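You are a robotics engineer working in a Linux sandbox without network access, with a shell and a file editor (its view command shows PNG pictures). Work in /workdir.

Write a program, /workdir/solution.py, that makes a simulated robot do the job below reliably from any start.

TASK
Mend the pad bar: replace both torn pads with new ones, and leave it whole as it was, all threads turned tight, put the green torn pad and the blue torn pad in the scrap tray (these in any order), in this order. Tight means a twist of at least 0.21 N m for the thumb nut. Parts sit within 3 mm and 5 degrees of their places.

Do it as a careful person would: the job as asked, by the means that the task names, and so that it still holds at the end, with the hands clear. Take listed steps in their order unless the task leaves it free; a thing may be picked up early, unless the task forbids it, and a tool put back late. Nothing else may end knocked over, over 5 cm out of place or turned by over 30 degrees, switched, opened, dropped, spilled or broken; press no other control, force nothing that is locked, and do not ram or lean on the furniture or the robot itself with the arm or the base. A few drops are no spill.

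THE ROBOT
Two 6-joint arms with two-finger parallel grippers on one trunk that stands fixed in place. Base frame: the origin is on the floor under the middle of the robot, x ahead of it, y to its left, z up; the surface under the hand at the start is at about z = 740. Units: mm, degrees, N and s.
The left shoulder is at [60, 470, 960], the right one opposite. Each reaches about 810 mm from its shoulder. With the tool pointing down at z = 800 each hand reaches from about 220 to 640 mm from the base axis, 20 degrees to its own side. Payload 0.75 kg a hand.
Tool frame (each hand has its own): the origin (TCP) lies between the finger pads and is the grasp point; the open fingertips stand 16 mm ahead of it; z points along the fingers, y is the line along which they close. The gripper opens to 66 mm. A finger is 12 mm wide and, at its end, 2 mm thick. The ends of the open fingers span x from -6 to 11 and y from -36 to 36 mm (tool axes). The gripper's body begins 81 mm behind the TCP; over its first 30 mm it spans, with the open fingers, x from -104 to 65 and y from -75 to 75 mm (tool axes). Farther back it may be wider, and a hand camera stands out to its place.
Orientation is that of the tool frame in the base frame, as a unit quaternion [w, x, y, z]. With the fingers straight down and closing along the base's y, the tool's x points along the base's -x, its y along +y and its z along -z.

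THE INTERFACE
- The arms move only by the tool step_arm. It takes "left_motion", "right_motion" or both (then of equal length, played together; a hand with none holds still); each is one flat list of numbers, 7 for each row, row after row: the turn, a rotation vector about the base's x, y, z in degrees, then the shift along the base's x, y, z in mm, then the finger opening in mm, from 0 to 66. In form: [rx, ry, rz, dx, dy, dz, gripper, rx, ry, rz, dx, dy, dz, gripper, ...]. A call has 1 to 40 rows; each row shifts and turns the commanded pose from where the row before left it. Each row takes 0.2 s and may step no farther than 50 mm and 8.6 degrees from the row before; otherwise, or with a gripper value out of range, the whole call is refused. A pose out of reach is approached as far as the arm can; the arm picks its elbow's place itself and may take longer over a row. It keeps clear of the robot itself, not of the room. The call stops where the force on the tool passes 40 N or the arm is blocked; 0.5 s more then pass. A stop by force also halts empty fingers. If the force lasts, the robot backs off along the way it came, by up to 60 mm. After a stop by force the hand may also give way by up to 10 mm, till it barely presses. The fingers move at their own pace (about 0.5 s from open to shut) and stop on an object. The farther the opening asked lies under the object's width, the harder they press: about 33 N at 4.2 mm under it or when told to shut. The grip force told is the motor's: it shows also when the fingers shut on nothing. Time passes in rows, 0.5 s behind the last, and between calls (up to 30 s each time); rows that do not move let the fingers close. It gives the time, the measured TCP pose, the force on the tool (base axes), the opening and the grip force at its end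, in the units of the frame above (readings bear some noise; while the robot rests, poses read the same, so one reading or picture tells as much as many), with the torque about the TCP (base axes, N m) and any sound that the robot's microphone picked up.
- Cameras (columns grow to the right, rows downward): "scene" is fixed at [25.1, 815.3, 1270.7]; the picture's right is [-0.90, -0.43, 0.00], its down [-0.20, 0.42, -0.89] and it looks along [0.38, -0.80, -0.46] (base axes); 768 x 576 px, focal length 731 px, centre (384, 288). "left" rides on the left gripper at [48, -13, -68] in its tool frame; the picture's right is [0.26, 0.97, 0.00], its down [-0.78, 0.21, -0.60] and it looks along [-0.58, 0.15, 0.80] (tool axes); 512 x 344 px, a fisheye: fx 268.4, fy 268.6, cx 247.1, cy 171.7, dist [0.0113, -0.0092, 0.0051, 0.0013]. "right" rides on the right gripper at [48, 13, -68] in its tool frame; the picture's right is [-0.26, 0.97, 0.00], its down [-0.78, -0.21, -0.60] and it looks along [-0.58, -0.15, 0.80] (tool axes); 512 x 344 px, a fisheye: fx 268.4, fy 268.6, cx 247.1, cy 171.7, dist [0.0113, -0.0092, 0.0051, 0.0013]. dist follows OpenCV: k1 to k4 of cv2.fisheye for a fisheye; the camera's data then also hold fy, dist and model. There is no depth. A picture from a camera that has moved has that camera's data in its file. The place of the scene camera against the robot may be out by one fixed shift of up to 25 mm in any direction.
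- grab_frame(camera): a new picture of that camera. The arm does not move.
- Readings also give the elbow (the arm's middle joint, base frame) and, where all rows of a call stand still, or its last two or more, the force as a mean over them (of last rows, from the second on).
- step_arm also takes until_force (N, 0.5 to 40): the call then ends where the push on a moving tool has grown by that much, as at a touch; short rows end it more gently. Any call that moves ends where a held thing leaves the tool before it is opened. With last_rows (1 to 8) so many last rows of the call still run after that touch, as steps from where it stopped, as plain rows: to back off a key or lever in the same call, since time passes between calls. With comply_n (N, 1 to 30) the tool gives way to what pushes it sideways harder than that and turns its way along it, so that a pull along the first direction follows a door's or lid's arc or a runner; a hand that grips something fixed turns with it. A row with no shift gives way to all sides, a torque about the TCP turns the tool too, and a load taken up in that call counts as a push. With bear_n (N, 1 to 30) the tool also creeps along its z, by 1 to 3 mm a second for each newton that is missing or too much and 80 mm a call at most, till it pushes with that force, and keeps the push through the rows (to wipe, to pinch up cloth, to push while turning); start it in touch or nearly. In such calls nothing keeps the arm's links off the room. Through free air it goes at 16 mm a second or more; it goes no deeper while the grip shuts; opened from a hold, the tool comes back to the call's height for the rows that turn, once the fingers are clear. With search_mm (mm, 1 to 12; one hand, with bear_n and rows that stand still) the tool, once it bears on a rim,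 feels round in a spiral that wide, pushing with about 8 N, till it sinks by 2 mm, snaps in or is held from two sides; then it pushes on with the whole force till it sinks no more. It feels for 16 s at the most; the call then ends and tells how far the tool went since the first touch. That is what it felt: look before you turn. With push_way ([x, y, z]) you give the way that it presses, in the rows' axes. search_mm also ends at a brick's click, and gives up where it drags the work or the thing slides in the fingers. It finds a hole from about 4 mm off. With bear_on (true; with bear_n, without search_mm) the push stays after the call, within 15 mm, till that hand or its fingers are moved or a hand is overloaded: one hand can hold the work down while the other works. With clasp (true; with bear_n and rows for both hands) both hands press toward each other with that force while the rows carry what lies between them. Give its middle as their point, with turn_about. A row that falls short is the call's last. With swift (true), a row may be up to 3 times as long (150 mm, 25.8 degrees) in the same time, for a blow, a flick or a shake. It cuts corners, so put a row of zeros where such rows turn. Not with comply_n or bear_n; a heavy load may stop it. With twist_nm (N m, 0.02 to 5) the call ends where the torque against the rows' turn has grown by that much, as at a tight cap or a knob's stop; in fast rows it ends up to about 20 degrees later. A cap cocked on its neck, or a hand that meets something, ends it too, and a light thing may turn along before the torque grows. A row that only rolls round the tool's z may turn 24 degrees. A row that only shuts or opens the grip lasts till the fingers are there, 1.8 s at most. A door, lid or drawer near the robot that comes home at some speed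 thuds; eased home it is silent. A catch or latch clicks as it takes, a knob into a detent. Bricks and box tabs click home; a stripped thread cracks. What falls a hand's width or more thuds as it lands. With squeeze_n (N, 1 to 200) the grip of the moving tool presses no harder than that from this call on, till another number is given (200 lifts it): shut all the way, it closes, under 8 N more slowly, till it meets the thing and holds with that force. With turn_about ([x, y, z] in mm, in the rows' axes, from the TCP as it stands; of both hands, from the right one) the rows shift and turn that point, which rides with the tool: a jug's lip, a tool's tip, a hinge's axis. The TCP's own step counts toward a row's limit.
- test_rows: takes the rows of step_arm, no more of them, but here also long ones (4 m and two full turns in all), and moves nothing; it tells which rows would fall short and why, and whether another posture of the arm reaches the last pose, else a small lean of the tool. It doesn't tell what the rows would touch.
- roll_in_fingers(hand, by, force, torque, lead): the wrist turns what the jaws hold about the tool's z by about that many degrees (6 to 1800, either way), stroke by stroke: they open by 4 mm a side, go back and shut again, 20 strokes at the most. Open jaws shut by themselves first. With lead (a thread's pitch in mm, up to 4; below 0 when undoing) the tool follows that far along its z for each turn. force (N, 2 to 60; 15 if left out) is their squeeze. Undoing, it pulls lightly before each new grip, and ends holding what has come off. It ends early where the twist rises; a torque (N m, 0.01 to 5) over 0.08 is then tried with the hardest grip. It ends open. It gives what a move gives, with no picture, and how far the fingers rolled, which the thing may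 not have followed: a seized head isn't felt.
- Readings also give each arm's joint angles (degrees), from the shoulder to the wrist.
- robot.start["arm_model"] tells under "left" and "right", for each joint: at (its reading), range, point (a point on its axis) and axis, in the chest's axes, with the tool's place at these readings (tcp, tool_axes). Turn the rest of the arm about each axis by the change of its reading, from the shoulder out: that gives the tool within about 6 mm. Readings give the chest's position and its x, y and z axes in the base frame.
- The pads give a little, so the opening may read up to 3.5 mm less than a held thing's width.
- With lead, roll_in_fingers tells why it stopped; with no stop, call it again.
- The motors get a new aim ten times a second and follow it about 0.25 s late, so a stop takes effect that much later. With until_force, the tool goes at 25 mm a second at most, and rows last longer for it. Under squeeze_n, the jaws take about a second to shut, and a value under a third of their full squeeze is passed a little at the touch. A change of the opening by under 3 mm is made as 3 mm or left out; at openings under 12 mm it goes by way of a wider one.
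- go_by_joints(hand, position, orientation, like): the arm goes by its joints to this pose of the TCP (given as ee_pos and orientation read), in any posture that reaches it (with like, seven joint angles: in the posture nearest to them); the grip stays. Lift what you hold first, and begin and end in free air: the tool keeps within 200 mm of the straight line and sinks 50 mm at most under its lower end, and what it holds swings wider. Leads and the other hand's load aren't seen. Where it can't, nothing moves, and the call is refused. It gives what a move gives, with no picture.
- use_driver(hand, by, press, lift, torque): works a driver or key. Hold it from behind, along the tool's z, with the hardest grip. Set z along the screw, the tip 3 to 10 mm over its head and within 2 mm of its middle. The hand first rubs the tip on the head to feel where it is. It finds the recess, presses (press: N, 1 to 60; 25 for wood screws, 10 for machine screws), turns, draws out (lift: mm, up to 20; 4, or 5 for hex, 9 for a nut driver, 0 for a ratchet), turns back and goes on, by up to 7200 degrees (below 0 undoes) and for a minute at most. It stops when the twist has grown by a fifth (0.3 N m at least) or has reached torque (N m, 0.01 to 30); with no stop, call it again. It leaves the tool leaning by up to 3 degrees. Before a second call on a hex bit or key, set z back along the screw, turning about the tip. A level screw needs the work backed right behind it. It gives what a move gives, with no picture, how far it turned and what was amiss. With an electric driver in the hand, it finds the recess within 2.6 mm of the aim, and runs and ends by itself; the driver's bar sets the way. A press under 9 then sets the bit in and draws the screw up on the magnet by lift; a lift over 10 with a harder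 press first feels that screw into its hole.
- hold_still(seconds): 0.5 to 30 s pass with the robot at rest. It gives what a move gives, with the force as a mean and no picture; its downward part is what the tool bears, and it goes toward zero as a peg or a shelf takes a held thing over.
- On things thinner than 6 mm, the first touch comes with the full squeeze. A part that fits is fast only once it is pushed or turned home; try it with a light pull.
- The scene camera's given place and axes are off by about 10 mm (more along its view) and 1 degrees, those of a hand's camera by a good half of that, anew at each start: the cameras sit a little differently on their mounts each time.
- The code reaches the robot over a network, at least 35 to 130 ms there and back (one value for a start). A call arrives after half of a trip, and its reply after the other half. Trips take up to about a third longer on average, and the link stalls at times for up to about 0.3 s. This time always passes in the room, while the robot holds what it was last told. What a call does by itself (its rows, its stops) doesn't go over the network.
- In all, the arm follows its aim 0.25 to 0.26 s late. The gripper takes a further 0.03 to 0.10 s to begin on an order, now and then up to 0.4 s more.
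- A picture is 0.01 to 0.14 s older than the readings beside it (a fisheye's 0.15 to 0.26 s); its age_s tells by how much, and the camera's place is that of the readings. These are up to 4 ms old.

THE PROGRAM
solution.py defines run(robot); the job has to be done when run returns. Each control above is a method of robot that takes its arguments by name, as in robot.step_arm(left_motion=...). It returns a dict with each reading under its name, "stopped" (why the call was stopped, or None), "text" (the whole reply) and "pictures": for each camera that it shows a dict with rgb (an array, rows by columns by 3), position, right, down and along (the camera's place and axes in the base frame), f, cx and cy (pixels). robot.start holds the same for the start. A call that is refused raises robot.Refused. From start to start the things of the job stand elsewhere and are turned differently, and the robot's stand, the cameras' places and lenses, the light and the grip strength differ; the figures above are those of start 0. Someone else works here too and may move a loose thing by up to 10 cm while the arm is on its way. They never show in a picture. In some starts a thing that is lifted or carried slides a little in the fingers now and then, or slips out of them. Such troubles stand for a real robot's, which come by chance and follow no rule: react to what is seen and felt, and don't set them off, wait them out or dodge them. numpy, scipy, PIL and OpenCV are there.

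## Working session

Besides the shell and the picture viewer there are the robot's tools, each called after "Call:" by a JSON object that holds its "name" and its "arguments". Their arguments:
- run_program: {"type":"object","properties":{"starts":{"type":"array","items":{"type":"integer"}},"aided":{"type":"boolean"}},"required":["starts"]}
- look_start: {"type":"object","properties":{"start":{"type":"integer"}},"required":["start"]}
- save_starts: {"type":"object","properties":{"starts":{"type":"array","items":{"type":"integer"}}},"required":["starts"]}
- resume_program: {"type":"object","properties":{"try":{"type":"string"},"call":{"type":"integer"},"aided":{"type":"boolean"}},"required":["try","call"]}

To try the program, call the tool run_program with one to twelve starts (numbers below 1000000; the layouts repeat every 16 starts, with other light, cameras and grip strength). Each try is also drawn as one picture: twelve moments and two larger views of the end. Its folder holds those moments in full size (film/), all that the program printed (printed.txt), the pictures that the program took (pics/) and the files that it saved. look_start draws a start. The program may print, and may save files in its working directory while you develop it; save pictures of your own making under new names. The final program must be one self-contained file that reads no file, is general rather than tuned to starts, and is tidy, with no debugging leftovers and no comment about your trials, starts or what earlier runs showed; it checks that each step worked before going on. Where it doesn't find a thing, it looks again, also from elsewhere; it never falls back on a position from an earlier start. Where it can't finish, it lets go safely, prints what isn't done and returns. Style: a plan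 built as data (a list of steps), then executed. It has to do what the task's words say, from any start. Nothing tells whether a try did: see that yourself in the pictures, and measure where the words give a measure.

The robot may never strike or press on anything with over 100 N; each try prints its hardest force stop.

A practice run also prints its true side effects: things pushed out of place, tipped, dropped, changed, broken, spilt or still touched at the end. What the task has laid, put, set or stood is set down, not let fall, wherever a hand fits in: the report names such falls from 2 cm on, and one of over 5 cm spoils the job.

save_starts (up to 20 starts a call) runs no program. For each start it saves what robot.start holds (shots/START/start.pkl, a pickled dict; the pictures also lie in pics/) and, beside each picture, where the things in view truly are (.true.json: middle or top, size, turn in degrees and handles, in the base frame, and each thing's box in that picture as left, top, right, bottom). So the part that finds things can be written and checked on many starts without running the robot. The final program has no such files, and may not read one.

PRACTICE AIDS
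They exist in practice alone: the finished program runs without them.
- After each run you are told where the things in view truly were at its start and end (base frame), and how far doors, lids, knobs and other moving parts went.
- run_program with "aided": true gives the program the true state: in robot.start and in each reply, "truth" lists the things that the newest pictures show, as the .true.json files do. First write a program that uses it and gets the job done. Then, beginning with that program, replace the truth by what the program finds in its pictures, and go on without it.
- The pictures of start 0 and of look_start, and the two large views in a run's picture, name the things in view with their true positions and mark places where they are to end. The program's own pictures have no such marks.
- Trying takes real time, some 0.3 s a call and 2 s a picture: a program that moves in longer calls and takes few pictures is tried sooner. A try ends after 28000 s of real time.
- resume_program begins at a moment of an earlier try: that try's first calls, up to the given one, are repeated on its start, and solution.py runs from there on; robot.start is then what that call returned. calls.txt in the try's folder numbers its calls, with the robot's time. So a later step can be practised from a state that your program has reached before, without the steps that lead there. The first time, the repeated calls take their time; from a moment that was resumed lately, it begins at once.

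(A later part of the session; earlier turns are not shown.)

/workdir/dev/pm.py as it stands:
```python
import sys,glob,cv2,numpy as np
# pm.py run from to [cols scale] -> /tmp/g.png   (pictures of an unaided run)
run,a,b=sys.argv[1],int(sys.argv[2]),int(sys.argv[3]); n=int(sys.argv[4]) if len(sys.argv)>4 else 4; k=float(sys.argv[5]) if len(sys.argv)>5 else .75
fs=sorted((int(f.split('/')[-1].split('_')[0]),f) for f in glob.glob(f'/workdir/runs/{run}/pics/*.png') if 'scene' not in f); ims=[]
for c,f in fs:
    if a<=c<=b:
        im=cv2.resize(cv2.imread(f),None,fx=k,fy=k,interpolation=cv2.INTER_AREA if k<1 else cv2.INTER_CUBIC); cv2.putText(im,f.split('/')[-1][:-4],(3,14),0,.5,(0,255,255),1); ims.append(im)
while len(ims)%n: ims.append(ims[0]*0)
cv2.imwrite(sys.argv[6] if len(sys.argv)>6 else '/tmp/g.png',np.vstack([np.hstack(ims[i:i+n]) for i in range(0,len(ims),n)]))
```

View /tmp/g.png

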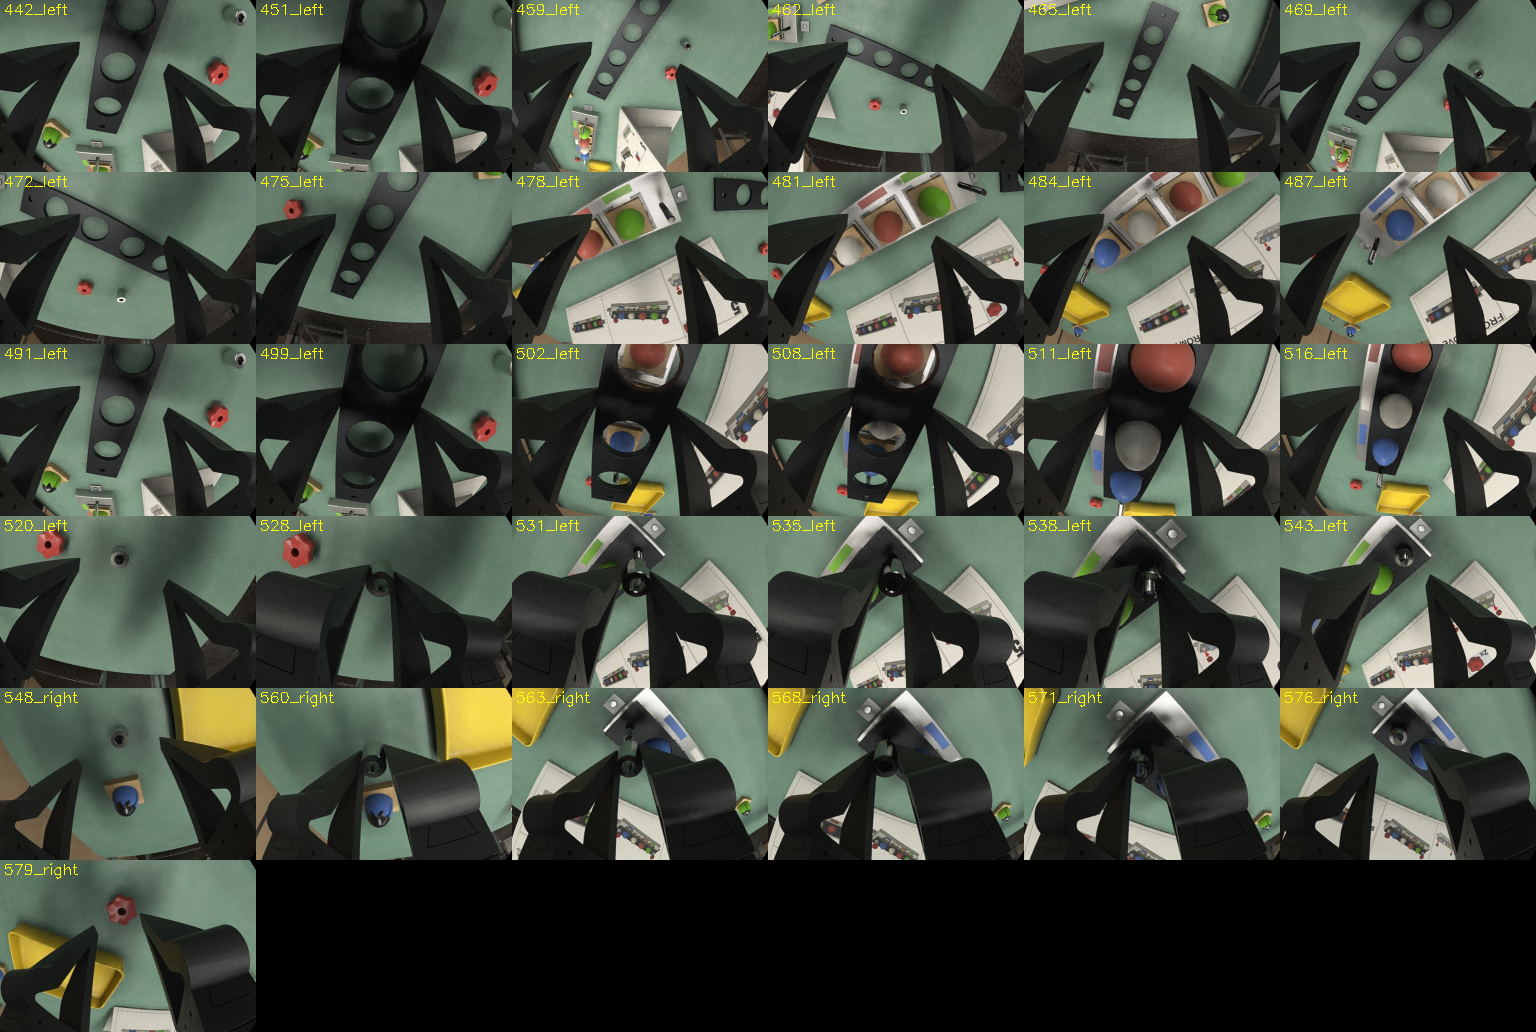

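View /tmp/g2.png

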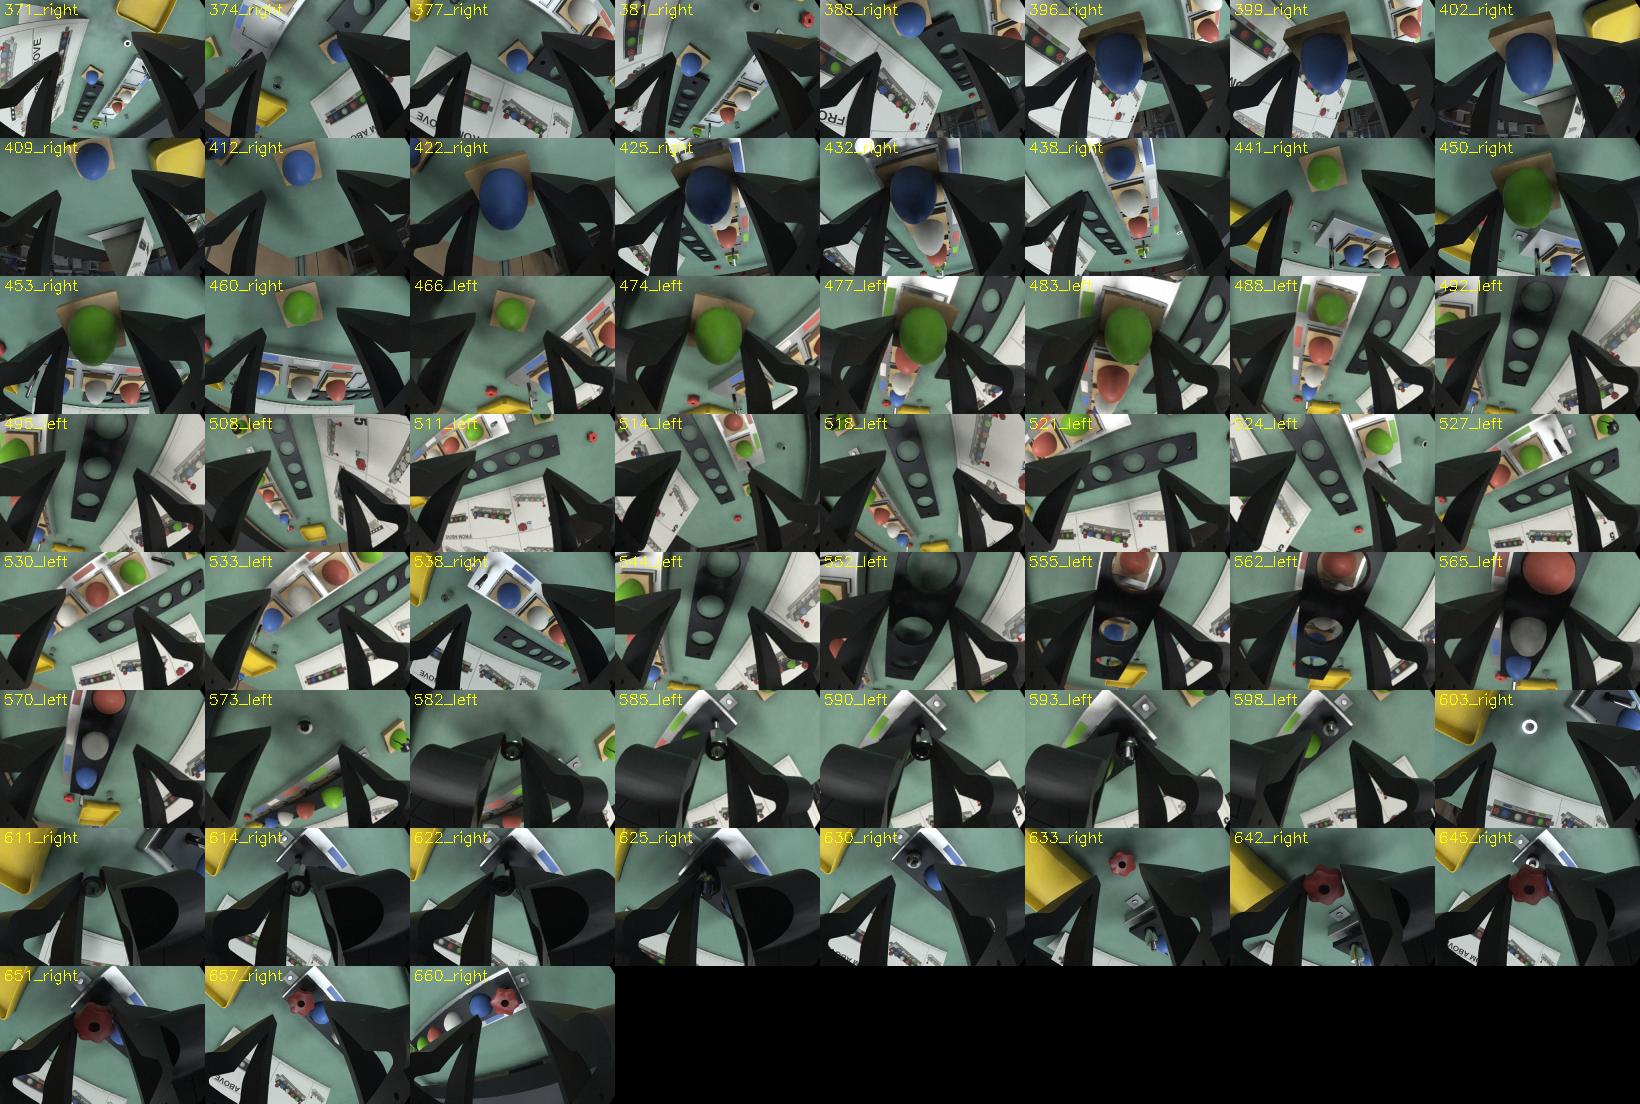

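Call:
{"name": "run_program", "arguments": {"starts": [231,232,234,237,235,236,238,239,4711,90210,31337,777777]}}

```text
start 231: the program ran to its end; ended at 1547 s after 1037 calls; force stops 0; side effects: none; picture: runs/064_start231/film.png
truly, at the start (base frame, mm): silicone pad middle [329.0, -267.0, 763.0], turned 145.0 degrees; silicone pad middle [385.0, 182.0, 783.0], turned -90.0 degrees; silicone pad middle [385.0, 118.0, 783.0], turned -90.0 degrees; silicone pad middle [303.0, 79.0, 763.0], turned -158.0 degrees; clamp plate middle [385.0, 150.0, 776.0], turned -90.0 degrees; steel spacer middle [385.0, 292.0, 792.0], turned -90.0 degrees; steel spacer middle [385.0, 8.0, 792.0], turned -90.0 degrees; thumb nut middle [385.0, 292.0, 813.0], turned -90.0 degrees; thumb nut middle [385.0, 8.0, 813.0], turned -90.0 degrees; torn pad middle [385.0, 246.0, 783.0], turned -90.0 degrees; torn pad middle [385.0, 54.0, 783.0], turned -90.0 degrees; scrap tray top [460.0, -175.0, 744.0], turned -90.0 degrees; scrap tray middle [460.0, -175.0, 755.0], turned -90.0 degrees; pad bar leaflet middle [595.0, 259.0, 873.0], turned -87.0 degrees
truly, at the end (base frame, mm): silicone pad middle [385.0, 246.0, 783.0], turned 90.0 degrees; silicone pad middle [385.0, 182.0, 783.0], turned -90.0 degrees; silicone pad middle [385.0, 118.0, 783.0], turned -90.0 degrees; silicone pad middle [385.0, 53.0, 783.0], turned 90.0 degrees; clamp plate middle [385.0, 150.0, 776.0], turned -90.0 degrees; steel spacer middle [384.0, 292.0, 792.0], turned -92.0 degrees; steel spacer middle [384.0, 8.0, 792.0], turned 107.0 degrees; thumb nut middle [385.0, 292.0, 813.0], turned -63.0 degrees; thumb nut middle [385.0, 8.0, 813.0], turned -38.0 degrees; torn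 pad middle [472.0, -207.0, 767.0], turned -150.0 degrees; torn pad middle [439.0, -141.0, 767.0], turned -180.0 degrees; scrap tray top [460.0, -175.0, 744.0], turned -90.0 degrees; scrap tray middle [460.0, -175.0, 755.0], turned -90.0 degrees; pad bar leaflet middle [595.0, 259.0, 873.0], turned -87.0 degrees
The pad bar is mended and the torn pads are in the scrap tray.

start 232: the program ran to its end; ended at 1759 s after 1149 calls; force stops 0; side effects: none; picture: runs/064_start232/film.png
truly, at the start (base frame, mm): silicone pad middle [401.0, 183.0, 763.0], turned 43.0 degrees; silicone pad middle [535.0, 232.0, 783.0], turned -90.0 degrees; silicone pad middle [535.0, 168.0, 783.0], turned -90.0 degrees; silicone pad middle [476.0, -139.0, 763.0], turned 162.0 degrees; clamp plate middle [535.0, 200.0, 776.0], turned -90.0 degrees; steel spacer middle [535.0, 342.0, 792.0], turned -90.0 degrees; steel spacer middle [535.0, 58.0, 792.0], turned -90.0 degrees; thumb nut middle [535.0, 342.0, 813.0], turned -90.0 degrees; thumb nut middle [535.0, 58.0, 813.0], turned -90.0 degrees; torn pad middle [535.0, 296.0, 783.0], turned -90.0 degrees; torn pad middle [535.0, 104.0, 783.0], turned -90.0 degrees; scrap tray top [610.0, -125.0, 744.0], turned -90.0 degrees; scrap tray middle [610.0, -125.0, 755.0], turned -90.0 degrees
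truly, at the end (base frame, mm): silicone pad middle [535.0, 296.0, 783.0], turned 0.0 degrees; silicone pad middle [535.0, 232.0, 783.0], turned -90.0 degrees; silicone pad middle [535.0, 168.0, 783.0], turned -90.0 degrees; silicone pad middle [535.0, 104.0, 783.0], turned 180.0 degrees; clamp plate middle [534.0, 201.0, 776.0], turned -90.0 degrees; steel spacer middle [536.0, 342.0, 792.0], turned -151.0 degrees; steel spacer middle [535.0, 58.0, 792.0], turned -92.0 degrees; thumb nut middle [535.0, 342.0, 813.0], turned -108.0 degrees; thumb nut middle [535.0, 58.0, 813.0], turned -104.0 degrees; torn pad middle [591.0, -156.0, 767.0], turned 180.0 degrees; torn pad middle [622.0, -89.0, 767.0], turned -135.0 degrees; scrap tray top [610.0, -125.0, 744.0], turned -90.0 degrees
The pad bar is mended and the torn pads are in the scrap tray.

start 234: the program ran to its end; ended at 1869 s after 1256 calls; force stops 0; side effects: none; picture: runs/064_start234/film.png
truly, at the start (base frame, mm): silicone pad middle [448.0, -95.0, 763.0], turned 129.0 degrees; silicone pad middle [535.0, 182.0, 783.0], turned -90.0 degrees; silicone pad middle [535.0, 118.0, 783.0], turned -90.0 degrees; silicone pad middle [470.0, -235.0, 763.0], turned -51.0 degrees; clamp plate middle [535.0, 150.0, 776.0], turned -90.0 degrees; steel spacer middle [535.0, 292.0, 792.0], turned -90.0 degrees; steel spacer middle [535.0, 8.0, 792.0], turned -90.0 degrees; thumb nut middle [535.0, 292.0, 813.0], turned -90.0 degrees; thumb nut middle [535.0, 8.0, 813.0], turned -90.0 degrees; torn pad middle [535.0, 246.0, 783.0], turned -90.0 degrees; torn pad middle [535.0, 54.0, 783.0], turned -90.0 degrees; scrap tray top [610.0, -175.0, 744.0], turned -90.0 degrees; scrap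 tray middle [610.0, -175.0, 755.0], turned -90.0 degrees
truly, at the end (base frame, mm): silicone pad middle [536.0, 246.0, 783.0], turned 90.0 degrees; silicone pad middle [535.0, 182.0, 783.0], turned -90.0 degrees; silicone pad middle [535.0, 118.0, 783.0], turned -90.0 degrees; silicone pad middle [535.0, 54.0, 783.0], turned 0.0 degrees; clamp plate middle [535.0, 150.0, 776.0], turned -90.0 degrees; steel spacer middle [535.0, 292.0, 792.0], turned -163.0 degrees; steel spacer middle [535.0, 7.0, 792.0], turned 120.0 degrees; thumb nut middle [535.0, 292.0, 813.0], turned 8.0 degrees; thumb nut middle [535.0, 8.0, 813.0], turned 135.0 degrees; torn pad middle [589.0, -207.0, 767.0], turned -180.0 degrees; torn pad middle [612.0, -142.0, 767.0], turned -30.0 degrees; scrap tray top [610.0, -175.0, 744.0], turned -90.0 degrees
The pad bar is mended and the torn pads are in the scrap tray.

start 237: the program ran to its end; ended at 1760 s after 1196 calls; force stops 0; side effects: none; picture: runs/064_start237/film.png
truly, at the start (base frame, mm): silicone pad middle [591.0, -150.0, 763.0], turned 9.0 degrees; silicone pad middle [485.0, 132.0, 783.0], turned -90.0 degrees; silicone pad middle [485.0, 68.0, 783.0], turned -90.0 degrees; silicone pad middle [367.0, 29.0, 763.0], turned 52.0 degrees; clamp plate middle [485.0, 100.0, 776.0], turned -90.0 degrees; steel spacer middle [485.0, 242.0, 792.0], turned -90.0 degrees; steel spacer middle [485.0, -42.0, 792.0], turned -90.0 degrees; thumb nut middle [485.0, 242.0, 813.0], turned -90.0 degrees; thumb nut middle [485.0, -42.0, 813.0], turned -90.0 degrees; torn pad middle [485.0, 196.0, 783.0], turned -90.0 degrees; torn pad middle [485.0, 4.0, 783.0], turned -90.0 degrees; scrap tray top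 [445.0, -329.0, 744.0], turned 136.0 degrees; scrap tray middle [445.0, -329.0, 755.0], turned 136.0 degrees
truly, at the end (base frame, mm): silicone pad middle [485.0, 196.0, 783.0], turned 0.0 degrees; silicone pad middle [485.0, 132.0, 783.0], turned -90.0 degrees; silicone pad middle [485.0, 68.0, 783.0], turned -90.0 degrees; silicone pad middle [485.0, 4.0, 783.0], turned 90.0 degrees; clamp plate middle [484.0, 99.0, 776.0], turned -90.0 degrees; steel spacer middle [485.0, 241.0, 792.0], turned -121.0 degrees; steel spacer middle [485.0, -41.0, 792.0], turned -59.0 degrees; thumb nut middle [485.0, 242.0, 813.0], turned -115.0 degrees; thumb nut middle [485.0, -42.0, 813.0], turned -61.0 degrees; torn pad middle [478.0, -343.0, 767.0], turned -164.0 degrees; torn pad middle [430.0, -298.0, 767.0], turned -119.0 degrees; scrap tray middle [445.0, -329.0, 755.0], turned 136.0 degrees
The pad bar is mended and the torn pads are in the scrap tray.

start 235: the program ran to its end; ended at 1923 s after 1155 calls; force stops 0; side effects: none; picture: runs/064_start235/film.png
truly, at the start (base frame, mm): silicone pad middle [297.0, -62.0, 763.0], turned 155.0 degrees; silicone pad middle [385.0, 132.0, 783.0], turned -90.0 degrees; silicone pad middle [385.0, 68.0, 783.0], turned -90.0 degrees; silicone pad middle [256.0, -304.0, 763.0], turned -79.0 degrees; clamp plate middle [385.0, 100.0, 776.0], turned -90.0 degrees; steel spacer middle [385.0, 242.0, 792.0], turned -90.0 degrees; steel spacer middle [385.0, -42.0, 792.0], turned -90.0 degrees; thumb nut middle [385.0, 242.0, 813.0], turned -90.0 degrees; thumb nut middle [385.0, -42.0, 813.0], turned -90.0 degrees; torn pad middle [385.0, 196.0, 783.0], turned -90.0 degrees; torn pad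 middle [385.0, 4.0, 783.0], turned -90.0 degrees; scrap tray top [460.0, -225.0, 744.0], turned -90.0 degrees; pad bar leaflet middle [541.0, 173.0, 873.0], turned -90.0 degrees; scrap tray middle [460.0, -225.0, 755.0], turned -90.0 degrees
truly, at the end (base frame, mm): silicone pad middle [385.0, 195.0, 783.0], turned 90.0 degrees; silicone pad middle [385.0, 132.0, 783.0], turned -90.0 degrees; silicone pad middle [385.0, 68.0, 783.0], turned -90.0 degrees; silicone pad middle [386.0, 4.0, 783.0], turned -180.0 degrees; clamp plate middle [385.0, 99.0, 776.0], turned -90.0 degrees; steel spacer middle [385.0, 241.0, 792.0], turned -92.0 degrees; steel spacer middle [384.0, -42.0, 792.0], turned -40.0 degrees; thumb nut middle [385.0, 242.0, 813.0], turned 176.0 degrees; thumb nut middle [385.0, -42.0, 813.0], turned 105.0 degrees; torn pad middle [450.0, -257.0, 767.0], turned -150.0 degrees; torn pad middle [473.0, -190.0, 767.0], turned -30.0 degrees; scrap tray top [461.0, -224.0, 744.0], turned -90.0 degrees; scrap tray middle [461.0, -224.0, 755.0], turned -90.0 degrees; pad bar leaflet middle [541.0, 173.0, 873.0], turned -90.0 degrees
survey: the leaflet is nowhere to be seen
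remove plate: the left arm stopped: the held thing left the tool
The pad bar is mended and the torn pads are in the scrap tray.

start 236: the program ran to its end; ended at 1530 s after 1067 calls; force stops 0; side effects: none; picture: runs/064_start236/film.png
truly, at the start (base frame, mm): silicone pad middle [255.0, 72.0, 763.0], turned -86.0 degrees; silicone pad middle [385.0, 232.0, 783.0], turned -90.0 degrees; silicone pad middle [385.0, 168.0, 783.0], turned -90.0 degrees; silicone pad middle [354.0, -103.0, 763.0], turned -65.0 degrees; clamp plate middle [385.0, 200.0, 776.0], turned -90.0 degrees; steel spacer middle [385.0, 342.0, 792.0], turned -90.0 degrees; steel spacer middle [385.0, 58.0, 792.0], turned -90.0 degrees; thumb nut middle [385.0, 342.0, 813.0], turned -90.0 degrees; thumb nut middle [385.0, 58.0, 813.0], turned -90.0 degrees; torn pad middle [385.0, 296.0, 783.0], turned -90.0 degrees; torn pad middle [385.0, 104.0, 783.0], turned -90.0 degrees; scrap tray top [460.0, -125.0, 744.0], turned -90.0 degrees; pad bar leaflet middle [654.0, 307.0, 873.0], turned -74.0 degrees; scrap tray middle [460.0, -125.0, 755.0], turned -90.0 degrees
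truly, at the end (base frame, mm): silicone pad middle [385.0, 296.0, 783.0], turned 180.0 degrees; silicone pad middle [385.0, 232.0, 783.0], turned -90.0 degrees; silicone pad middle [385.0, 168.0, 783.0], turned -90.0 degrees; silicone pad middle [385.0, 104.0, 783.0], turned -90.0 degrees; clamp plate middle [384.0, 201.0, 776.0], turned -90.0 degrees; steel spacer middle [385.0, 341.0, 792.0], turned 155.0 degrees; steel spacer middle [384.0, 59.0, 792.0], turned 171.0 degrees; thumb nut middle [385.0, 342.0, 813.0], turned -177.0 degrees; thumb nut middle [385.0, 58.0, 813.0], turned -58.0 degrees; torn pad middle [451.0, -156.0, 767.0], turned -135.0 degrees; torn pad middle [447.0, -80.0, 767.0], turned -105.0 degrees; scrap tray middle [460.0, -125.0, 755.0], turned -90.0 degrees; pad bar leaflet middle [654.0, 307.0, 873.0], turned -74.0 degrees
fit plate: the left arm stopped: the held thing left the tool
screw right nut: the left arm stopped: the held thing left the tool
The pad bar is mended and the torn pads are in the scrap tray.

start 238: the program ran to its end; ended at 1513 s after 1034 calls; force stops 0; side effects: none; picture: runs/064_start238/film.png
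truly, at the start (base frame, mm): silicone pad middle [280.0, 6.0, 763.0], turned 115.0 degrees; silicone pad middle [435.0, 132.0, 783.0], turned -90.0 degrees; silicone pad middle [435.0, 68.0, 783.0], turned -90.0 degrees; silicone pad middle [367.0, -260.0, 763.0], turned -136.0 degrees; clamp plate middle [435.0, 100.0, 776.0], turned -90.0 degrees; steel spacer middle [435.0, 242.0, 792.0], turned -90.0 degrees; steel spacer middle [435.0, -42.0, 792.0], turned -90.0 degrees; thumb nut middle [435.0, 242.0, 813.0], turned -90.0 degrees; thumb nut middle [435.0, -42.0, 813.0], turned -90.0 degrees; torn pad middle [435.0, 196.0, 783.0], turned -90.0 degrees; torn pad middle [435.0, 4.0, 783.0], turned -90.0 degrees; scrap tray top [510.0, -225.0, 744.0], turned -90.0 degrees; scrap tray middle [510.0, -225.0, 755.0], turned -90.0 degrees; pad bar leaflet middle [684.0, 183.0, 873.0], turned -79.0 degrees
truly, at the end (base frame, mm): silicone pad middle [435.0, 196.0, 783.0], turned 90.0 degrees; silicone pad middle [435.0, 132.0, 783.0], turned -90.0 degrees; silicone pad middle [435.0, 68.0, 783.0], turned -90.0 degrees; silicone pad middle [435.0, 4.0, 783.0], turned -180.0 degrees; clamp plate middle [435.0, 100.0, 776.0], turned -90.0 degrees; steel spacer middle [434.0, -42.0, 792.0], turned 141.0 degrees; thumb nut middle [435.0, -42.0, 813.0], turned -177.0 degrees; torn pad middle [500.0, -258.0, 767.0], turned -60.0 degrees; torn pad middle [499.0, -191.0, 767.0], turned 0.0 degrees; scrap tray top [510.0, -225.0, 744.0], turned -90.0 degrees; scrap tray middle [510.0, -225.0, 755.0], turned -90.0 degrees
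fit left nut: the left nut is not where it was
screw right nut: the right arm stopped: the held thing left the tool
The pad bar is mended and the torn pads are in the scrap tray.

start 239: the program ran to its end; ended at 1646 s after 1052 calls; force stops 0; side effects: none; picture: runs/064_start239/film.png
truly, at the start (base frame, mm): silicone pad middle [253.0, -99.0, 763.0], turned -2.0 degrees; silicone pad middle [385.0, 132.0, 783.0], turned -90.0 degrees; silicone pad middle [385.0, 68.0, 783.0], turned -90.0 degrees; silicone pad middle [298.0, 130.0, 763.0], turned -94.0 degrees; clamp plate middle [385.0, 100.0, 776.0], turned -90.0 degrees; steel spacer middle [385.0, 242.0, 792.0], turned -90.0 degrees; steel spacer middle [385.0, -42.0, 792.0], turned -90.0 degrees; thumb nut middle [385.0, 242.0, 813.0], turned -90.0 degrees; thumb nut middle [385.0, -42.0, 813.0], turned -90.0 degrees; torn pad middle [385.0, 196.0, 783.0], turned -90.0 degrees; torn pad middle [385.0, 4.0, 783.0], turned -90.0 degrees; scrap tray top [460.0, -225.0, 744.0], turned -90.0 degrees; scrap tray middle [460.0, -225.0, 755.0], turned -90.0 degrees; pad bar leaflet middle [602.0, 115.0, 873.0], turned -81.0 degrees
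truly, at the end (base frame, mm): silicone pad middle [385.0, 195.0, 783.0], turned 0.0 degrees; silicone pad middle [385.0, 132.0, 783.0], turned -90.0 degrees; silicone pad middle [385.0, 68.0, 783.0], turned -90.0 degrees; silicone pad middle [385.0, 4.0, 783.0], turned -180.0 degrees; clamp plate middle [385.0, 100.0, 776.0], turned -90.0 degrees; steel spacer middle [384.0, 243.0, 792.0], turned -151.0 degrees; steel spacer middle [385.0, -42.0, 792.0], turned -60.0 degrees; thumb nut middle [385.0, 242.0, 813.0], turned -5.0 degrees; thumb nut middle [385.0, -42.0, 813.0], turned 44.0 degrees; torn pad middle [450.0, -257.0, 767.0], turned 30.0 degrees; torn pad middle [473.0, -189.0, 767.0], turned -30.0 degrees; scrap tray top [460.0, -225.0, 744.0], turned -90.0 degrees; scrap tray middle [460.0, -225.0, 755.0], turned -90.0 degrees
remove right spacer: the right spacer is not where it was
fit right spacer: the right spacer is not where it was
fit right spacer: the right spacer is not where it was
fit right spacer: the right spacer is not where it was
The pad bar is mended and the torn pads are in the scrap tray.

start 4711: the program ran to its end; ended at 1482 s after 1034 calls; force stops 0; side effects: none; picture: runs/064_start4711/film.png
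truly, at the start (base frame, mm): silicone pad middle [329.0, -267.0, 763.0], turned 145.0 degrees; silicone pad middle [385.0, 182.0, 783.0], turned -90.0 degrees; silicone pad middle [385.0, 118.0, 783.0], turned -90.0 degrees; silicone pad middle [303.0, 79.0, 763.0], turned -158.0 degrees; clamp plate middle [385.0, 150.0, 776.0], turned -90.0 degrees; steel spacer middle [385.0, 292.0, 792.0], turned -90.0 degrees; steel spacer middle [385.0, 8.0, 792.0], turned -90.0 degrees; thumb nut middle [385.0, 292.0, 813.0], turned -90.0 degrees; thumb nut middle [385.0, 8.0, 813.0], turned -90.0 degrees; torn pad middle [385.0, 246.0, 783.0], turned -90.0 degrees; torn pad middle [385.0, 54.0, 783.0], turned -90.0 degrees; scrap tray top [460.0, -175.0, 744.0], turned -90.0 degrees; scrap tray middle [460.0, -175.0, 755.0], turned -90.0 degrees; pad bar leaflet middle [595.0, 259.0, 873.0], turned -87.0 degrees
truly, at the end (base frame, mm): silicone pad middle [385.0, 246.0, 783.0], turned 90.0 degrees; silicone pad middle [385.0, 182.0, 783.0], turned -90.0 degrees; silicone pad middle [385.0, 118.0, 783.0], turned -90.0 degrees; silicone pad middle [384.0, 54.0, 783.0], turned 90.0 degrees; clamp plate middle [384.0, 150.0, 776.0], turned -90.0 degrees; steel spacer middle [385.0, 292.0, 792.0], turned -91.0 degrees; steel spacer middle [385.0, 7.0, 792.0], turned 146.0 degrees; thumb nut middle [385.0, 292.0, 813.0], turned -178.0 degrees; thumb nut middle [385.0, 8.0, 813.0], turned -26.0 degrees; torn pad middle [473.0, -206.0, 767.0], turned -150.0 degrees; torn pad middle [449.0, -142.0, 767.0], turned -120.0 degrees; scrap tray top [461.0, -175.0, 744.0], turned -90.0 degrees; scrap tray middle [461.0, -175.0, 755.0], turned -90.0 degrees; pad bar leaflet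 middle [595.0, 259.0, 873.0], turned -87.0 degrees
The pad bar is mended and the torn pads are in the scrap tray.

start 90210: the program ran to its end; ended at 1362 s after 964 calls; force stops 0; side effects: none; picture: runs/064_start90210/film.png
truly, at the start (base frame, mm): silicone pad middle [377.0, 39.0, 763.0], turned -57.0 degrees; silicone pad middle [485.0, 82.0, 783.0], turned -90.0 degrees; silicone pad middle [485.0, 18.0, 783.0], turned -90.0 degrees; silicone pad middle [315.0, -82.0, 763.0], turned -107.0 degrees; clamp plate middle [485.0, 50.0, 776.0], turned -90.0 degrees; steel spacer middle [485.0, 192.0, 792.0], turned -90.0 degrees; steel spacer middle [485.0, -92.0, 792.0], turned -90.0 degrees; thumb nut middle [485.0, 192.0, 813.0], turned -90.0 degrees; thumb nut middle [485.0, -92.0, 813.0], turned -90.0 degrees; torn pad middle [485.0, 146.0, 783.0], turned -90.0 degrees; torn pad middle [485.0, -46.0, 783.0], turned -90.0 degrees; scrap tray top [452.0, -359.0, 744.0], turned -96.0 degrees; scrap tray middle [452.0, -359.0, 755.0], turned -96.0 degrees; pad bar leaflet middle [678.0, 56.0, 873.0], turned -80.0 degrees
truly, at the end (base frame, mm): silicone pad middle [485.0, 145.0, 783.0], turned -90.0 degrees; silicone pad middle [485.0, 82.0, 783.0], turned -90.0 degrees; silicone pad middle [485.0, 18.0, 783.0], turned -90.0 degrees; silicone pad middle [485.0, -47.0, 783.0], turned 0.0 degrees; clamp plate middle [485.0, 50.0, 776.0], turned -90.0 degrees; steel spacer middle [486.0, 192.0, 792.0], turned -127.0 degrees; steel spacer middle [485.0, -92.0, 792.0], turned -62.0 degrees; thumb nut middle [485.0, 192.0, 813.0], turned 56.0 degrees; thumb nut middle [485.0, -92.0, 813.0], turned 71.0 degrees; torn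 pad middle [470.0, -326.0, 767.0], turned -155.0 degrees; torn pad middle [464.0, -392.0, 767.0], turned -21.0 degrees; scrap tray top [455.0, -358.0, 744.0], turned -96.0 degrees; scrap tray middle [455.0, -358.0, 755.0], turned -96.0 degrees
The pad bar is mended and the torn pads are in the scrap tray.

start 31337: the program ran to its end; ended at 1380 s after 974 calls; force stops 0; side effects: none; picture: runs/064_start31337/film.png
truly, at the start (base frame, mm): silicone pad middle [284.0, -153.0, 763.0], turned -48.0 degrees; silicone pad middle [385.0, 82.0, 783.0], turned -90.0 degrees; silicone pad middle [385.0, 18.0, 783.0], turned -90.0 degrees; silicone pad middle [512.0, -85.0, 763.0], turned -109.0 degrees; clamp plate middle [385.0, 50.0, 776.0], turned -90.0 degrees; steel spacer middle [385.0, 192.0, 792.0], turned -90.0 degrees; steel spacer middle [385.0, -92.0, 792.0], turned -90.0 degrees; thumb nut middle [385.0, 192.0, 813.0], turned -90.0 degrees; thumb nut middle [385.0, -92.0, 813.0], turned -90.0 degrees; torn pad middle [385.0, 146.0, 783.0], turned -90.0 degrees; torn pad middle [385.0, -46.0, 783.0], turned -90.0 degrees; scrap tray top [460.0, -275.0, 744.0], turned -90.0 degrees; scrap tray middle [460.0, -275.0, 755.0], turned -90.0 degrees; pad bar leaflet middle [663.0, 50.0, 873.0], turned -91.0 degrees
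truly, at the end (base frame, mm): silicone pad middle [385.0, 146.0, 783.0], turned -90.0 degrees; silicone pad middle [385.0, 82.0, 783.0], turned -90.0 degrees; silicone pad middle [385.0, 18.0, 783.0], turned -90.0 degrees; silicone pad middle [385.0, -46.0, 783.0], turned 0.0 degrees; clamp plate middle [385.0, 49.0, 776.0], turned -90.0 degrees; steel spacer middle [385.0, 192.0, 792.0], turned -93.0 degrees; steel spacer middle [385.0, -92.0, 792.0], turned -89.0 degrees; thumb nut middle [385.0, 192.0, 813.0], turned -122.0 degrees; thumb nut middle [385.0, -92.0, 813.0], turned 119.0 degrees; torn pad middle [452.0, -240.0, 767.0], turned -150.0 degrees; torn pad middle [483.0, -307.0, 767.0], turned -90.0 degrees; scrap tray top [461.0, -274.0, 744.0], turned -90.0 degrees; scrap tray middle [461.0, -274.0, 755.0], turned -90.0 degrees
The pad bar is mended and the torn pads are in the scrap tray.

start 777777: the program ran to its end; ended at 1465 s after 1007 calls; force stops 0; side effects: none; picture: runs/064_start777777/film.png
truly, at the start (base frame, mm): silicone pad middle [594.0, 130.0, 763.0], turned 72.0 degrees; silicone pad middle [485.0, 232.0, 783.0], turned -90.0 degrees; silicone pad middle [485.0, 168.0, 783.0], turned -90.0 degrees; silicone pad middle [407.0, 136.0, 763.0], turned 85.0 degrees; clamp plate middle [485.0, 200.0, 776.0], turned -90.0 degrees; steel spacer middle [485.0, 342.0, 792.0], turned -90.0 degrees; steel spacer middle [485.0, 58.0, 792.0], turned -90.0 degrees; thumb nut middle [485.0, 342.0, 813.0], turned -90.0 degrees; thumb nut middle [485.0, 58.0, 813.0], turned -90.0 degrees; torn pad middle [485.0, 296.0, 783.0], turned -90.0 degrees; torn pad middle [485.0, 104.0, 783.0], turned -90.0 degrees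; scrap tray top [422.0, -204.0, 744.0], turned -149.0 degrees; scrap tray middle [422.0, -204.0, 755.0], turned -149.0 degrees
truly, at the end (base frame, mm): silicone pad middle [485.0, 296.0, 783.0], turned -1.0 degrees; silicone pad middle [485.0, 168.0, 783.0], turned -90.0 degrees; silicone pad middle [485.0, 104.0, 783.0], turned 0.0 degrees; clamp plate middle [484.0, 201.0, 776.0], turned -90.0 degrees; steel spacer middle [485.0, 342.0, 792.0], turned -121.0 degrees; steel spacer middle [484.0, 58.0, 792.0], turned 36.0 degrees; thumb nut middle [485.0, 342.0, 813.0], turned -12.0 degrees; thumb nut middle [485.0, 58.0, 813.0], turned -50.0 degrees; torn pad middle [457.0, -196.0, 767.0], turned -149.0 degrees; torn pad middle [410.0, -224.0, 767.0], turned -59.0 degrees; scrap tray top [422.0, -204.0, 744.0], turned -149.0 degrees; scrap tray middle [422.0, -204.0, 755.0], turned -149.0 degrees
scrap torn blue pad: the torn blue pad is not where it was
The pad bar is mended and the torn pads are in the scrap tray.
```

```bash
cd /workdir; grep -n '^ATTEMPTS' solution.py; python3 - <<'E'
import glob,cv2,numpy as np
ims=[]
for run,a in (('064_start238',22),('064_start777777',20)):
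    fs=sorted((int(f.split('/')[-1].split('_')[0]),f) for f in glob.glob(f'/workdir/runs/{run}/pics/*.png') if 'scene' not in f)
    print(run,[f.split('/')[-1][:-4] for _,f in fs[-45:]])
E
python3 dev/pm.py 064_start238 700 1050 6 0.5 /tmp/g.png; python3 dev/pm.py 064_start777777 700 1000 6 0.5 /tmp/g2.png; python3 dev/pm.py 064_start239 200 720 8 0.4 /tmp/g3.png
```

```text
1413:ATTEMPTS = 8
064_start238 ['470_left', '476_right', '485_right', '488_right', '493_right', '496_right', '502_right', '505_right', '513_right', '516_right', '520_right', '525_right', '528_right', '638_right', '643_left', '651_left', '654_left', '657_left', '660_left', '663_left', '666_left', '670_left', '678_left', '681_left', '685_left', '690_left', '693_left', '860_left', '867_right', '965_right', '1004_right', '1010_left', '1025_left', '1029_left', '1038_left', '1041_left', '1048_left', '1053_right', '1063_right', '1066_right', '1073_right', '1077_right', '1085_right', '1088_right', '1095_right']
064_start777777 ['509_left', '514_left', '517_left', '526_left', '529_left', '537_left', '540_left', '547_left', '552_left', '555_left', '666_left', '669_left', '677_left', '680_left', '684_left', '689_left', '693_left', '853_left', '856_left', '920_left', '923_left', '948_left', '952_left', '960_left', '963_left', '970_left', '975_right', '983_right', '986_right', '994_right', '999_left', '1006_left', '1009_left', '1012_left', '1015_left', '1018_left', '1021_left', '1025_left', '1033_left', '1036_left', '1043_left', '1048_right', '1057_right', '1060_right', '1067_right']
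```

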